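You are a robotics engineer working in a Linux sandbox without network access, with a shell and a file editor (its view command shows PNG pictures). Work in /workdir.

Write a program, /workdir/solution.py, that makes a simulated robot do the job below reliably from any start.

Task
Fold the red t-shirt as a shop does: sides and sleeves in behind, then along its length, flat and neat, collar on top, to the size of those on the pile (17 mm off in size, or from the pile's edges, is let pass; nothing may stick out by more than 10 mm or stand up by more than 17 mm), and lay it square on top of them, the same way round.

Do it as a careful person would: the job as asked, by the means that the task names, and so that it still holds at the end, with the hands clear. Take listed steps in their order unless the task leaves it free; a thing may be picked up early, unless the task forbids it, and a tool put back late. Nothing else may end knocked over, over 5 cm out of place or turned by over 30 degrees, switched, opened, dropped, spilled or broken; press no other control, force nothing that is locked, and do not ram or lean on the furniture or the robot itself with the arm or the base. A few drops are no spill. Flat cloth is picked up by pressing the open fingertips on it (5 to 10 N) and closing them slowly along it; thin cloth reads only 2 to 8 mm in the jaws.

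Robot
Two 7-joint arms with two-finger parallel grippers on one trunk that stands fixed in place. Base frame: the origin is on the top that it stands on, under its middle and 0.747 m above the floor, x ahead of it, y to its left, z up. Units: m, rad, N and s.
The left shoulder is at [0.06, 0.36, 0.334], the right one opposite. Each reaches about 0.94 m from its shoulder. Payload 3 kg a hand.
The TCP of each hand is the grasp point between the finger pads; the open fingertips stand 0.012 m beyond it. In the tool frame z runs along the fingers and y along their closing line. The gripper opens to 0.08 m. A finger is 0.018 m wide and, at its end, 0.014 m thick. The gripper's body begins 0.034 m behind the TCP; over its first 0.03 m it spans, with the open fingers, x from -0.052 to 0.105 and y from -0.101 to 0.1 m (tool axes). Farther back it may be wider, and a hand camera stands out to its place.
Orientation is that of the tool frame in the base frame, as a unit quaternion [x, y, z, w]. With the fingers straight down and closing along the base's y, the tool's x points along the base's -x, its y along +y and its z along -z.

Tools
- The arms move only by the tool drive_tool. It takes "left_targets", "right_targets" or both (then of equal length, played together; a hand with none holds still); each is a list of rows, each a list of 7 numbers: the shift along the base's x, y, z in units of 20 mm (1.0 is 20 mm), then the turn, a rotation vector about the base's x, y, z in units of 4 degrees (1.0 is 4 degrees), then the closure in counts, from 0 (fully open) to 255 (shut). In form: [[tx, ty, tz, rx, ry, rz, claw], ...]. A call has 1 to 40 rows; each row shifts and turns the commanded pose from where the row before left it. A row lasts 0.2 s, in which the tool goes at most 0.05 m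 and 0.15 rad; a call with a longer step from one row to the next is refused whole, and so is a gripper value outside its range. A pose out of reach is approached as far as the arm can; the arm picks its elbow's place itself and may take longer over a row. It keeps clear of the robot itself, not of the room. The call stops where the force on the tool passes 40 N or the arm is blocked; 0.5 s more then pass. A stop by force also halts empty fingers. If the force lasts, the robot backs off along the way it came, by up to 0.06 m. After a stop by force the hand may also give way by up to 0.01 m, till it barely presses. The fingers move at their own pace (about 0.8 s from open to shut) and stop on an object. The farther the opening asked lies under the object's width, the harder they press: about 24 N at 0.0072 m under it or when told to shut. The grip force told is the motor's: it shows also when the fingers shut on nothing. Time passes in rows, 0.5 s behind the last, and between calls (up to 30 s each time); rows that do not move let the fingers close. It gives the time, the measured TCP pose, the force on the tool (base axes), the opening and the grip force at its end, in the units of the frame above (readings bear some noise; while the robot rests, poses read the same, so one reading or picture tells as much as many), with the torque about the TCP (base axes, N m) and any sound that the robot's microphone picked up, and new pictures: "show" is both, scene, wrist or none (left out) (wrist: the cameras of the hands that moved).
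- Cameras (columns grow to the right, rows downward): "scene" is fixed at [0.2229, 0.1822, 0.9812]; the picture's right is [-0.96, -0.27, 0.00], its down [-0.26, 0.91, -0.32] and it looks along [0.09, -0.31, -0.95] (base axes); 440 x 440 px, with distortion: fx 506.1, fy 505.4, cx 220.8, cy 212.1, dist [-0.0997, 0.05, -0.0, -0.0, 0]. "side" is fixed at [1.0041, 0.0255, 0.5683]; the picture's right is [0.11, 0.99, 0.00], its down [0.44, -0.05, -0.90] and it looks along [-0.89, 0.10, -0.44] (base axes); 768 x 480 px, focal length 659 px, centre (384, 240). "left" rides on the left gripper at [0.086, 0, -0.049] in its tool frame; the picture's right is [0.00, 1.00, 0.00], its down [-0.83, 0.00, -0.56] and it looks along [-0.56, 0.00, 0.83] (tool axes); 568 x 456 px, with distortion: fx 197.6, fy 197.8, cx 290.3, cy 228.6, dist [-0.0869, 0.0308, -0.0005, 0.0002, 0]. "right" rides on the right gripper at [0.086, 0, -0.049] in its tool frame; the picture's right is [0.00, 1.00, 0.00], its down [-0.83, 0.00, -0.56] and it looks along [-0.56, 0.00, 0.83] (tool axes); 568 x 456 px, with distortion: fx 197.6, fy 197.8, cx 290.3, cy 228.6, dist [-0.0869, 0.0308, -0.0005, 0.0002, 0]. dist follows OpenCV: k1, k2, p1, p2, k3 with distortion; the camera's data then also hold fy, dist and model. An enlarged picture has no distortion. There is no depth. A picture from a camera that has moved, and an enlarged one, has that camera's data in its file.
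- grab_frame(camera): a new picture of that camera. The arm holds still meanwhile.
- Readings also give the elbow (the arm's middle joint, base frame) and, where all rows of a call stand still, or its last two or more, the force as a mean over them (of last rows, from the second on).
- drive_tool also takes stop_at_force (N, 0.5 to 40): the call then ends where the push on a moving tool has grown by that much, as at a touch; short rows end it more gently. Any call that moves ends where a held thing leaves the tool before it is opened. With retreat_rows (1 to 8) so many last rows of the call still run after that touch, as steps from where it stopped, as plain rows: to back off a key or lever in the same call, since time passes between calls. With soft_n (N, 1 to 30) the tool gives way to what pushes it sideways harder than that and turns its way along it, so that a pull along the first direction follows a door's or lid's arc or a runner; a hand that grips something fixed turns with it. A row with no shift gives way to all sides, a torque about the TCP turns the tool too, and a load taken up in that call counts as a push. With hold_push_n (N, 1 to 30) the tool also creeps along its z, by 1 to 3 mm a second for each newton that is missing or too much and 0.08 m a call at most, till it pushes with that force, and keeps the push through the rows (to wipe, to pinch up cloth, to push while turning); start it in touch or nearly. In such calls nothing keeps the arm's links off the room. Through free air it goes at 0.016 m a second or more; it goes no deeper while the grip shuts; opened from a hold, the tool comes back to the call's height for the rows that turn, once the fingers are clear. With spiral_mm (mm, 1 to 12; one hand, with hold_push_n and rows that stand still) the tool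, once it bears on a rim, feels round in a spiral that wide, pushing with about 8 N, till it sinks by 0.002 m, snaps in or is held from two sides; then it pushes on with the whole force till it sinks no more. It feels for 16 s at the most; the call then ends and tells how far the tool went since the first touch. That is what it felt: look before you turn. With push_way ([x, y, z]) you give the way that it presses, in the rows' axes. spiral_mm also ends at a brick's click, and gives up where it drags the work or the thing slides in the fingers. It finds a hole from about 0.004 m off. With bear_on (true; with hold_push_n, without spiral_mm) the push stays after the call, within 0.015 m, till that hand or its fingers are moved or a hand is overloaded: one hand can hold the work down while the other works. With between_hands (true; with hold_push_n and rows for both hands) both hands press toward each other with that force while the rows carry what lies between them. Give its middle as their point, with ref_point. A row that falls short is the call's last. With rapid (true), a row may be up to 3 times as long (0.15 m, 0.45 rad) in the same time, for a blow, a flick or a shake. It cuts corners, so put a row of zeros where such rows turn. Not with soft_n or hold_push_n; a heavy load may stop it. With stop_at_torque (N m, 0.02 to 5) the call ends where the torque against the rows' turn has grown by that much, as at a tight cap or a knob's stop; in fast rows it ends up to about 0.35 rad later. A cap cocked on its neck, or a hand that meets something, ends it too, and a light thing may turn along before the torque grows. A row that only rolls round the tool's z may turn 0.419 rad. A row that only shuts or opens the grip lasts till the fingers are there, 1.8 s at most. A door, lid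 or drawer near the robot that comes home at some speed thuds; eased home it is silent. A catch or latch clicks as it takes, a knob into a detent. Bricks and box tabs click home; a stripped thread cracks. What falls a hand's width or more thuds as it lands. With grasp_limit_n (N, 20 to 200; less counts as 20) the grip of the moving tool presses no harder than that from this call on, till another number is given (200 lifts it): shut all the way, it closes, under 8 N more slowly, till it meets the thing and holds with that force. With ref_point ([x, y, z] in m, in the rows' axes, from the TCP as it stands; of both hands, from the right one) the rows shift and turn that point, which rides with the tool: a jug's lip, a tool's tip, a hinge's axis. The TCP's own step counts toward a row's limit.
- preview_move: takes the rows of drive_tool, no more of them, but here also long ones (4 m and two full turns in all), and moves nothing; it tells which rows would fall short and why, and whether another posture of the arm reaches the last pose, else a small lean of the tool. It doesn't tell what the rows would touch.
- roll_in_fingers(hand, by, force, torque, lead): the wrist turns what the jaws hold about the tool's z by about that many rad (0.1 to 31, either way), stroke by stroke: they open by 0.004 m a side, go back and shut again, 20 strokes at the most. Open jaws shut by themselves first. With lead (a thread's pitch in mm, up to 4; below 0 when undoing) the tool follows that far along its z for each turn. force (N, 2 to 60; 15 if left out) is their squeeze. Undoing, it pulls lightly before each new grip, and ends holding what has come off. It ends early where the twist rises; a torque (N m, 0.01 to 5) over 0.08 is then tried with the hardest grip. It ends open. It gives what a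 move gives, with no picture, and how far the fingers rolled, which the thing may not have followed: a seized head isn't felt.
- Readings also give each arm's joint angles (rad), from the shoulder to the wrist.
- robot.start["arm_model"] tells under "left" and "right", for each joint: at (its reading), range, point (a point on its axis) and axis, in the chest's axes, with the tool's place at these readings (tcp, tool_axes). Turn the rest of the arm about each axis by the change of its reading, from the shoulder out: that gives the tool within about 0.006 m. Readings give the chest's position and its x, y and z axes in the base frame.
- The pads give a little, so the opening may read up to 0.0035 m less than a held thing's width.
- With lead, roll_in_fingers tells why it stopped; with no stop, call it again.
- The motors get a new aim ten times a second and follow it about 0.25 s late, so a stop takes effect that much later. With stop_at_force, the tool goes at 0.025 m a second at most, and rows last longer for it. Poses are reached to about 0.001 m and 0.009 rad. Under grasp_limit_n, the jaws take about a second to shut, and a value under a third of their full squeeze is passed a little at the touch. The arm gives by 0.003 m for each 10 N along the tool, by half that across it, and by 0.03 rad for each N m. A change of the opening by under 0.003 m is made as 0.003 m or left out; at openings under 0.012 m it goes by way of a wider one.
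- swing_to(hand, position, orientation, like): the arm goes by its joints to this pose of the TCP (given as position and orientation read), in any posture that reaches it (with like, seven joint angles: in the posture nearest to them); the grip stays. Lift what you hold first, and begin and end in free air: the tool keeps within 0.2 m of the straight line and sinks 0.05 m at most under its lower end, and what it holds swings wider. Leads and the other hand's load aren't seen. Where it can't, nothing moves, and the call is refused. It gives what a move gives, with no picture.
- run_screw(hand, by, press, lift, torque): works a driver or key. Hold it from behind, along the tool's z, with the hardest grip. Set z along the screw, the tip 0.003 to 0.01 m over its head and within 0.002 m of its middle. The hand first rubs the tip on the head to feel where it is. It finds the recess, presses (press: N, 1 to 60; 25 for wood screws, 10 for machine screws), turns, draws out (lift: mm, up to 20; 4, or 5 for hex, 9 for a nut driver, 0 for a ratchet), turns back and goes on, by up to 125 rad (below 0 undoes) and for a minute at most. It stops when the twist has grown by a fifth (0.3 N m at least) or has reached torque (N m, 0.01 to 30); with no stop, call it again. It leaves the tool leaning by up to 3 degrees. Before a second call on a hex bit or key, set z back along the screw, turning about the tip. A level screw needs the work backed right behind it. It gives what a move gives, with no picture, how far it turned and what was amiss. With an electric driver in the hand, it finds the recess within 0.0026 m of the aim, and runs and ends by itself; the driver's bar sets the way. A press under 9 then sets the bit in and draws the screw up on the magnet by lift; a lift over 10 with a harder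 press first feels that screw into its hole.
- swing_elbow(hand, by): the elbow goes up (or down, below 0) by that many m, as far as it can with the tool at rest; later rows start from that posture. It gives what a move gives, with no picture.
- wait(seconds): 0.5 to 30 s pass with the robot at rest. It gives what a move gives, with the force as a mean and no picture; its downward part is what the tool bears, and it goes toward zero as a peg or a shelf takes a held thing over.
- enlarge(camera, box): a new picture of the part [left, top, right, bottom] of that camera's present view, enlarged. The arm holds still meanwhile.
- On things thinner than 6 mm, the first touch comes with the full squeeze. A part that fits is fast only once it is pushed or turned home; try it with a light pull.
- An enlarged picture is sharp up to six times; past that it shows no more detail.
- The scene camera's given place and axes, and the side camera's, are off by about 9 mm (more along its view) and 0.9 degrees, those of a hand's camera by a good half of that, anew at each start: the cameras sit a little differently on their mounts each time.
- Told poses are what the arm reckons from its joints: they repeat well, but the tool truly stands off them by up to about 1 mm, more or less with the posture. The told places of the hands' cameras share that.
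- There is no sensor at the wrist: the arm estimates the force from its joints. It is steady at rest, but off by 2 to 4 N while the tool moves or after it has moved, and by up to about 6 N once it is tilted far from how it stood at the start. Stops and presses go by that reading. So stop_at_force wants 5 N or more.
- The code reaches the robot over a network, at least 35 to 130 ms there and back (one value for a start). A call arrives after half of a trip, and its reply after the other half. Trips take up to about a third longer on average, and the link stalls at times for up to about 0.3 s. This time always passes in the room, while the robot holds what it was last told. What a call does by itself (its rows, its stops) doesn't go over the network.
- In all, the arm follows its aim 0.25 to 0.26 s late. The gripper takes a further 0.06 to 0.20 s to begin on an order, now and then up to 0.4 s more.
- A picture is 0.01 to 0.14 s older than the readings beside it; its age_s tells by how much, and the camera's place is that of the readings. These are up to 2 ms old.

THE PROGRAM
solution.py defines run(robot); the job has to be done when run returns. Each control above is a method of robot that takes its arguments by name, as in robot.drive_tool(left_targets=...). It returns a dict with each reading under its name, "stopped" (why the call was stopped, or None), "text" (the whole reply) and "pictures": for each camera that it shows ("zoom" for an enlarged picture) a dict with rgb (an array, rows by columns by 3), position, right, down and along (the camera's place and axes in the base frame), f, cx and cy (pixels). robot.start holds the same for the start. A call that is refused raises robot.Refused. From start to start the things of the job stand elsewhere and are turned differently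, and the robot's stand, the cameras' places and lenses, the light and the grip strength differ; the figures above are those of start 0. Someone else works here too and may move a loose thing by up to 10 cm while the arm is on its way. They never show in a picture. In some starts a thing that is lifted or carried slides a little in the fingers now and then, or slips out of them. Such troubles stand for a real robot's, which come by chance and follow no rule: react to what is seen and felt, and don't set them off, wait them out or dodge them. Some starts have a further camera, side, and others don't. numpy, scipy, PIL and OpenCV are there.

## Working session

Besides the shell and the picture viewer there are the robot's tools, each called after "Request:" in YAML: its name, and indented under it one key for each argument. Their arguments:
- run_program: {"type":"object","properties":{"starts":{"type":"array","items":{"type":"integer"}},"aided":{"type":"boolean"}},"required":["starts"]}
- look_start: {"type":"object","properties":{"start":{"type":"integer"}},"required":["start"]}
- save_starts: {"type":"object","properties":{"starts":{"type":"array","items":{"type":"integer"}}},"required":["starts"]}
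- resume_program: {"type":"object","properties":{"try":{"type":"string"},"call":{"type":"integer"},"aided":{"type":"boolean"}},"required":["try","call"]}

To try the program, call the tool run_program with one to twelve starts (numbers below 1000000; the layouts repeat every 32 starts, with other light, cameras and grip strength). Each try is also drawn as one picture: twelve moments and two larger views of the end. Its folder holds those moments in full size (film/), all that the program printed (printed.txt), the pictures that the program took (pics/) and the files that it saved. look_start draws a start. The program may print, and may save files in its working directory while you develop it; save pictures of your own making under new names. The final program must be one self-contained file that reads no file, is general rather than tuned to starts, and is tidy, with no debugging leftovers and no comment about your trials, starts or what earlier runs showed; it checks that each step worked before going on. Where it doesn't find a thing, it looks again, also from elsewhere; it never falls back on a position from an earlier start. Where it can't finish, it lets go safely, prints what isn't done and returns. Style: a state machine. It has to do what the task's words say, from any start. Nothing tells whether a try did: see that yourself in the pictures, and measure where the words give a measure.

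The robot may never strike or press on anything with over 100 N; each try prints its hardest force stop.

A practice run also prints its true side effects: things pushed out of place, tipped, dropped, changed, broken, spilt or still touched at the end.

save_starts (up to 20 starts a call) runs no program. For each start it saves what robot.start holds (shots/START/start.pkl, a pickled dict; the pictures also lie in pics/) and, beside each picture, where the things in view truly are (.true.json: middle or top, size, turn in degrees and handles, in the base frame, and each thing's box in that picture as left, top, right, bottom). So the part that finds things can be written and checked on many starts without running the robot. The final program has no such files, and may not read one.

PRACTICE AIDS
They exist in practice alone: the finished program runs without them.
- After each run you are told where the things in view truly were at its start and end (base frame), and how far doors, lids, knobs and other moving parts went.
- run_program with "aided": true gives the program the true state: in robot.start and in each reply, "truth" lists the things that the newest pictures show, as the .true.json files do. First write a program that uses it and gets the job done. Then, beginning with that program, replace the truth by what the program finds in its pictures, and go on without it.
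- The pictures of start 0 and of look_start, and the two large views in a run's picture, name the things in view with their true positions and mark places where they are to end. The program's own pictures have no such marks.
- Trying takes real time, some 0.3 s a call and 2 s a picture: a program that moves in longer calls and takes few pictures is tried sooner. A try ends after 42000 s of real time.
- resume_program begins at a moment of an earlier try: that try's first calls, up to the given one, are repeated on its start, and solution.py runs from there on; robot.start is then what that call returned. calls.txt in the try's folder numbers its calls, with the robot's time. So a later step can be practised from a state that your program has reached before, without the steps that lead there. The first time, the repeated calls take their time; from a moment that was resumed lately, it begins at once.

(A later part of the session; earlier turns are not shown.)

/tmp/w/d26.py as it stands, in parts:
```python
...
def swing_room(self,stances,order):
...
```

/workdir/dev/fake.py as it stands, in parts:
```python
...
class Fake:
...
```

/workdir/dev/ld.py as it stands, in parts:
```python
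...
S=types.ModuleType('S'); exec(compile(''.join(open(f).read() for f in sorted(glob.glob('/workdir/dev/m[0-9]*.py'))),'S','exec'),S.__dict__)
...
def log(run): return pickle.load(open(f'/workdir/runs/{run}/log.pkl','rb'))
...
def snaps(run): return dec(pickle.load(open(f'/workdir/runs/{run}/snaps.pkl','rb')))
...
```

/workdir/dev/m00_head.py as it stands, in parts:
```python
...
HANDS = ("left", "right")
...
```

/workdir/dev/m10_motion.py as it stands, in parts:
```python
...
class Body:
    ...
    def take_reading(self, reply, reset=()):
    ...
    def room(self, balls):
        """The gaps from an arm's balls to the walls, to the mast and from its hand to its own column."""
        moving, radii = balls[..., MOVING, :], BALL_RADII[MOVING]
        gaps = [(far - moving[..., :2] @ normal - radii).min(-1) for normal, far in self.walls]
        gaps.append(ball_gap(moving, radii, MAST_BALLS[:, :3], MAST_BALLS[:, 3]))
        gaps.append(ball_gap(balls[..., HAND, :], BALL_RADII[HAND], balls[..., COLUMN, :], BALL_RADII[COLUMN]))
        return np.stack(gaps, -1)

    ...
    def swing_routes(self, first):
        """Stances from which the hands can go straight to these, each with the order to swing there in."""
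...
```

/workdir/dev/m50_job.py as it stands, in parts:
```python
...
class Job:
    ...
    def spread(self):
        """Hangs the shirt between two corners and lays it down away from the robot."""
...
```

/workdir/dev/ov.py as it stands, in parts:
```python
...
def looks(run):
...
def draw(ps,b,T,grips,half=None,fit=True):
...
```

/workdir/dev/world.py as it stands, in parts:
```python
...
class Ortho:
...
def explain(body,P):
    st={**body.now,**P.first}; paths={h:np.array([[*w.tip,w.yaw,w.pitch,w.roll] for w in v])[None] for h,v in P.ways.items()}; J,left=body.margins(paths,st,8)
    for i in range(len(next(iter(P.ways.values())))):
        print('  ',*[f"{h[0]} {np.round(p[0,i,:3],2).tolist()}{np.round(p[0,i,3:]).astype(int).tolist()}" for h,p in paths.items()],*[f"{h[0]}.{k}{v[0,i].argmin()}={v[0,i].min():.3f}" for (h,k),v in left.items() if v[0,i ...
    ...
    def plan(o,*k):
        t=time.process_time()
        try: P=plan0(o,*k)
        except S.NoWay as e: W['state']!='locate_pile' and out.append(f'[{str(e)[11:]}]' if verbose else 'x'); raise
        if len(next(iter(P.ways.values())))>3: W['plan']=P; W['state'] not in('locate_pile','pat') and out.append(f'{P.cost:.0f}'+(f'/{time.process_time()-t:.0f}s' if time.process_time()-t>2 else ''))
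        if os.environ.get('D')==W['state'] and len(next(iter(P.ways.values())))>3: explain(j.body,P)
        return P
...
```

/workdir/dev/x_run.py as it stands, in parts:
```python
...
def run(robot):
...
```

View /workdir/v/a.png

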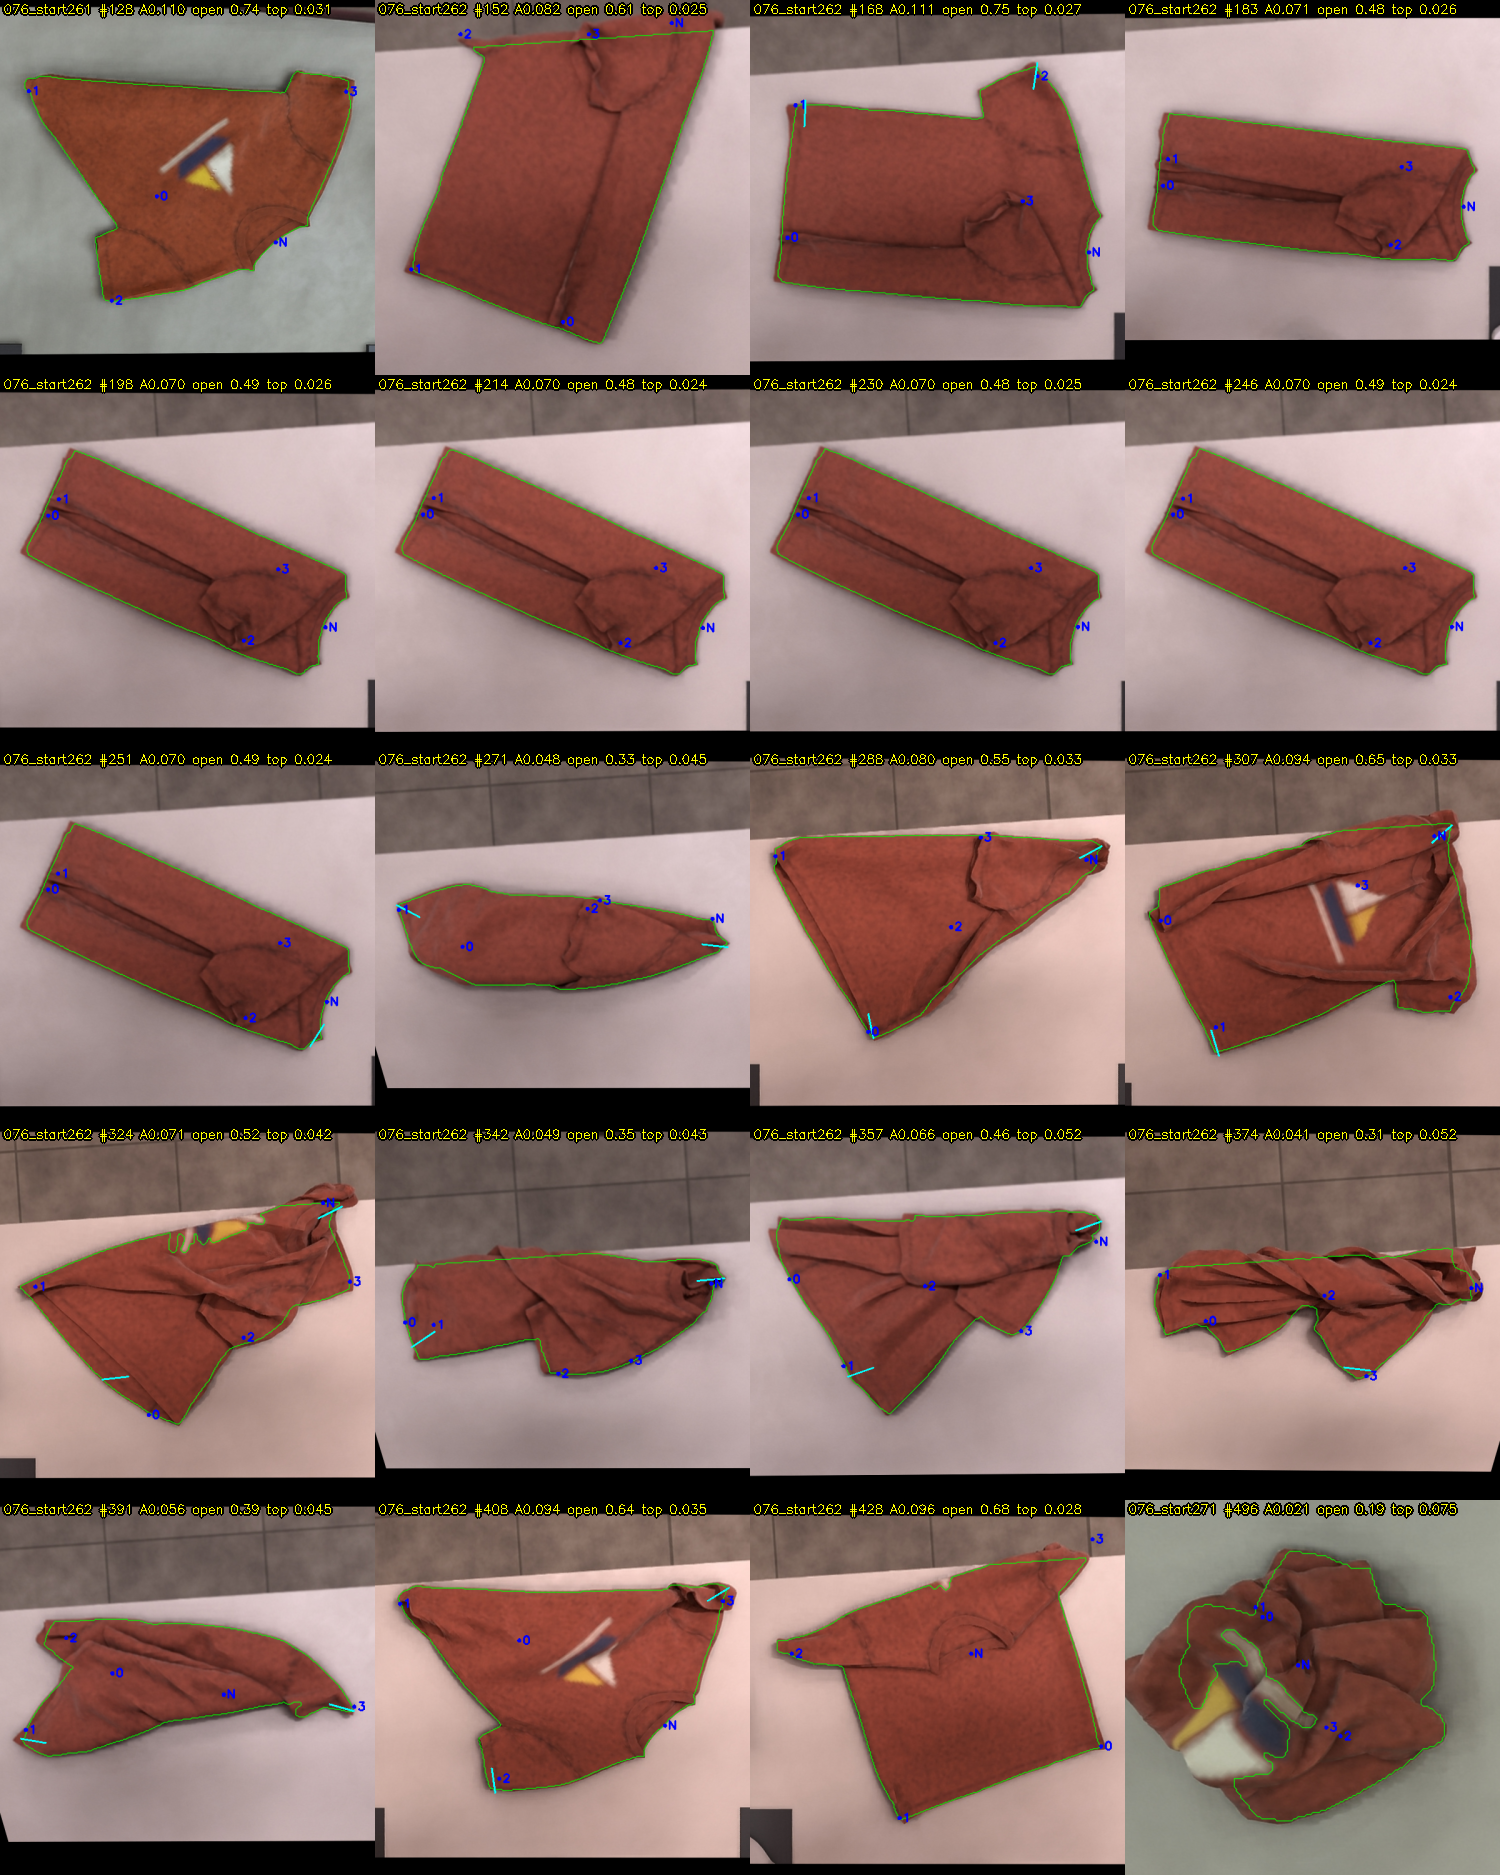

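```bash
cd /workdir/dev; cat fake.py | head -60; cat > rp.py <<'E'
"""rebuilds a job at a look of a run, on the kinematic stand-in"""
from ov import *
import fake
from world import explain
def rebuild(run,n,at=None):
    L=log(run); sn=snaps(run); r=fake.Fake(S,int(run.split('start')[1])%32); j=S.Job(r)
    d=sn[max(k for k in sn if k<=n)]; j.__dict__.update(d['job']); j.bench.__dict__.update(d['bench']); b=j.body; b.walls=d['walls']; b.table=j.bench.table.height; b.pile=j.bench.pile
    e=[x for x in L[:at or n] if 'left_orientation' in x][-1]; b.take_reading(e,S.HANDS)
    lk=[x for x in looks(run) if x[0]<=n][-1]; j.outline=draw(*lk[1:])[1]; j.bench.look=lambda *a:j.outline
    return j
E
cat > /tmp/w/d1.py <<'E'
from rp import *
j=rebuild('076_start261',128); b=j.body
def handle(plan,t):
    explain(b,plan)
    for h in S.HANDS: print(h,plan.first[h].q.round(2),b.now[h].q.round(2))
    print(list(b.swing_routes(plan.first)))
    print([b.swing_room(plan.first,o) for o in (S.HANDS,S.HANDS[::-1])])
    for h in S.HANDS:
        balls=b.arms[h].balls(np.linspace(b.now[h].q,plan.first[h].q,14)); print(h,b.room(balls).min(0).round(3))
j.handle=handle; j.spread()
print([(e['n'],e['call'],e['kw'].get('hand'),e['left_joint angles']) for e in log('076_start261')[127:131]])
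j=rebuild('076_start271',312,325); b=j.body; print(b.walls)
for e in log('076_start271')[322:327]:
    q=np.array(e['left_joint angles']); B=b.arms['left'].balls(q); print(e['n'],q,e['left_elbow'],b.room(B).round(3))
E
PYTHONPATH=. python3 /tmp/w/d1.py
```

```text
"""kinematic stand-in for dry runs"""
import pickle, numpy as np, json
from scipy.spatial.transform import Rotation
class Fake:
    fake=True
    class Refused(Exception): pass
    def __init__(s,S,start=0):
        s.S=S; s.start=pickle.load(open(f'/workdir/shots/{start}/start.pkl','rb'))
        s.start['truth']=json.load(open(f'/workdir/shots/{start}/pics/000_scene.true.json'))['things']
        s.l={k:v for k,v in s.start.items() if k not in('pictures','arm_model')}
        s.arms={h:S.Arm(s.start['arm_model'][h],np.array(s.start['chest position'])) for h in S.HANDS}; s.floor=float(__import__("os").environ.get("Z",-0.006)); s.sunk=dict(left=0,right=0)
    def drive_tool(s,**kw):
        l=dict(s.l); n=0; l['stopped']=None
        for h in s.S.HANDS:
            rows=kw.get(h+'_targets')
            if not rows: continue
            p=np.array(l[h+'_position'])-[0,0,s.sunk[h]]; R=Rotation.from_quat(l[h+'_orientation']).as_matrix(); q=np.array(l[h+'_joint angles']); path=[]
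            for r in rows:
                p=p+np.array(r[:3])*0.02; R=Rotation.from_rotvec(np.radians(r[3:6])*4).as_matrix()@R
                if 'stop_at_force' in kw and (p+0.012*R[:,2])[2]<s.floor: p[2]=s.floor-0.012*R[2,2]; l['stopped']='the push grew by as much as was asked'; p[2]+=0.002
                e=Rotation.from_matrix(R@s.S.FINGERS_DOWN).as_euler('ZYX',degrees=True); path.append(np.r_[p+0.012*R[:,2],e*[1,1,-1]])
            q=s.arms[h].follow(q,np.array([path]),4)[0][0,-1]
            s.sunk[h]=max(0,s.floor+0.002-(p+0.012*R[:,2])[2]); l[h+'_position']=list(p+[0,0,s.sunk[h]]); l[h+'_orientation']=list(Rotation.from_matrix(R).as_quat()); l[h+'_joint angles']=list(q); l[h+'_opening']=max(0.003,0.08*(1-rows[-1][6]/255)); n=len(rows)
        l['t']=round(l['t']+0.5+0.2*n,1); l['text']=''; s.l=l; return l
    def enlarge(s,**kw): return s.l
    def grab_frame(s,**kw): return s.l
    def wait(s,**kw): return s.l
    def swing_to(s,hand,position,orientation,like):
        l=dict(s.l); R=Rotation.from_quat(orientation).as_matrix(); e=Rotation.from_matrix(R@s.S.FINGERS_DOWN).as_euler('ZYX',degrees=True)
        q=s.arms[hand].follow(np.array(like),np.r_[np.array(position)+0.012*R[:,2],e*[1,1,-1]][None,None],30)[0][0,-1]
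        l[hand+'_position']=list(position); l[hand+'_orientation']=list(orientation); l[hand+'_joint angles']=list(q); l['t']+=2.8; l['stopped']=None; s.l=l; return lTraceback (most recent call last):
  File "/tmp/w/d1.py", line 1, in <module>
    from rp import *
  File "/workdir/dev/rp.py", line 2, in <module>
    from ov import *
  File "/workdir/dev/ov.py", line 2, in <module>
    from ld import *
  File "/workdir/dev/ld.py", line 2, in <module>
    import glob,types,pickle,cv2,numpy as np,sys,os
ModuleNotFoundError: No module named 'cv2'
```

```bash
mkdir -p /tmp/w; cd /workdir/dev; ls rp.py /tmp/w/d1.py; cp /tmp/w/d1.py d1.py; python3 d1.py
```

```text
/tmp/w/d1.py
rp.py
   l [0.24, 0.13, 0.09][-4, 8, 0] r [0.54, -0.22, 0.09][18, -12, 0] l.reach3=0.061
   l [0.24, 0.13, 0.03][-4, 8, 0] r [0.54, -0.22, 0.03][18, -12, 0] l.reach3=0.109
   l [0.24, 0.13, -0.0][-4, 8, 0] r [0.54, -0.22, -0.0][18, -12, 0] l.reach3=0.149
   l [0.37, 0.25, 0.36][-30, 41, 9] r [0.37, -0.22, 0.36][-35, -4, 11]
   l [0.21, 0.25, 0.36][-23, 32, -18] r [0.21, -0.22, 0.36][-42, 21, 21]
   l [0.24, 0.25, 0.29][-19, 28, -15] r [0.24, -0.22, 0.29][-50, 21, 19]
   l [0.53, 0.25, 0.02][-16, 5, -1] r [0.53, -0.22, 0.02][-60, -7, -4] r.room0=0.035 r.floor5=0.014
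   l [0.53, 0.25, 0.02][-16, 5, -1] r [0.53, -0.22, 0.02][-60, -7, -4] r.room0=0.035 r.floor5=0.014
   l [0.53, 0.25, 0.02][-16, 5, -1] r [0.53, -0.22, 0.02][-60, -7, -4] r.room0=0.035 r.floor5=0.014
   l [0.53, 0.25, 0.05][-16, 5, -1] r [0.53, -0.22, 0.05][-60, -7, -4] r.room0=0.035
   l [0.51, 0.24, 0.12][-16, 1, 0] r [0.51, -0.22, 0.12][-71, 0, 2] r.room0=0.034
left [ 0.71 -0.13  0.23  2.98  0.36  0.41  0.53] [ 0.3  -0.35  0.06  2.11  0.11  1.63  0.34]
right [ 0.01  0.29  0.22  2.51 -0.28  0.16  0.18] [ 0.04 -0.37  0.27  2.11  0.17  1.64  0.27]
[({'left': <S.Stance object at 0x7fa6fb5c2810>, 'right': <S.Stance object at 0x7fa6fb5c2270>}, ('left', 'right')), ({'left': <S.Stance object at 0x7fa6fb5c3470>, 'right': <S.Stance object at 0x7fa6fb5c0650>}, ('left', 'right')), ({'left': <S.Stance object at 0x7fa6fb5c3290>, 'right': <S.Stance object at 0x7fa6fb5c2f30>}, ('left', 'right'))]
[np.float64(0.03894411244204837), np.float64(0.03894411244204837)]
left [0.148 0.128 0.139 0.144]
right [0.039 0.191 0.204 0.274]Traceback (most recent call last):
  File "/workdir/dev/d1.py", line 11, in <module>
    print([(e['n'],e['call'],e['kw'].get('hand'),e['left_joint angles']) for e in log('076_start261')[127:131]])
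                                                 ~^^^^^^^^^^^^^^^^^^^^^
KeyError: 'left_joint angles'
```

```bash
cd /workdir/dev; ls; wc -l m*.py; mkdir -p /tmp/w; mkdir -p old/ctx15 && cp m*.py old/ctx15/; cat ed.py; cat mk.py
```

```text
all.sh
base0.py
c1.py
c10.py
c11.py
c12.py
c2.py
c3.py
c4.py
c5.py
c6.py
c7.py
c8.py
c9.py
calls.py
ce.py
ce2.py
cs.py
ct.py
ct2.py
d1.py
dbg.py
dry.py
e1.py
e10.py
e11.py
e12.py
e13.py
e14.py
e15.py
e16.py
e17.py
e18.py
e19.py
e2.py
e20.py
e3.py
e4.py
e5.py
e6.py
e7.py
e8.py
e9.py
e_.py
ed.py
edges.pkl
fake.py
fin.py
fo.py
fs.py
hem.py
kin0.py
lay2.py
lays.py
ld.py
lm.py
m00_head.py
m10_motion.py
m20_camera.py
m30_sight.py
m40_hands.py
m50_job.py
map1.py
mk.py
mk.sh
mkl.py
old
old_laying_fold.txt
old_laying_side.txt
old_m50_hemfold.txt
ov.py
pc.py
pk.py
place.py
pr.py
ps.py
r.sh
rect.py
rope.py
rp.py
sheet.py
show.sh
sm.sh
some.sh
st.py
t1.py
t10.py
t11.py
t12.py
t13.py
t14.py
t15.py
t16.py
t17.py
t2.py
t3.py
t4.py
t5.py
t6.py
t7.py
t8.py
t9.py
top.py
truth0.pkl
v5.sh
vis.py
world.py
x_dev.py
x_exp.py
x_run.py
zs.py
    66 m00_head.py
   457 m10_motion.py
   130 m20_camera.py
   304 m30_sight.py
   517 m40_hands.py
   649 m50_job.py
    12 map1.py
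    10 mk.py
    13 mkl.py
  2158 total
def sub(f,a,b,new):
    s=open(f).read(); i=s.index(a); j=s.index(b,i) if b else len(s); open(f,'w').write(s[:i]+new+s[j:])
def rep(f,a,b):
    s=open(f).read(); assert s.count(a)==1,(a,s.count(a)); open(f,'w').write(s.replace(a,b))
M0,M1,M2,M3,M4,M5='m00_head.py m10_motion.py m20_camera.py m30_sight.py m40_hands.py m50_job.py'.split()
"""mk.py [final] | [CONF-expr] [TRY n] [extra.py]: builds solution.py (n = Spy number of a move call with a snapshot)"""
import sys,glob,pickle,zlib,base64,os,re
os.chdir('/workdir/dev'); src=''.join(open(f).read() for f in sorted(glob.glob('m[0-9]*.py'))); a=sys.argv[1:]
if a[:1]!=['final']:
    snaps={}; extra=''.join(open(x).read() for x in a if x.endswith('.py')); a=[x for x in a if not x.endswith('.py')]
    if len(a)>2:
        d=pickle.load(open(f'../runs/{a[1]}/snaps.pkl','rb'))[int(a[2])]; snaps[d['t']]=base64.b64encode(zlib.compress(pickle.dumps(d))).decode()
        L=pickle.load(open(f'../runs/{a[1]}/log.pkl','rb')); n=len(open(f'../runs/{a[1]}/calls.txt').read().strip().split('\n')); print('resume',a[1],'at call',n-len(L)+int(a[2]),d['state'])
    src+=open('x_dev.py').read()+open('x_run.py').read()+extra+f'\nCONF=dict({a[0] if a else ""})\nSNAPS={snaps!r}\n'
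open('../solution.py','w').write(src)
```

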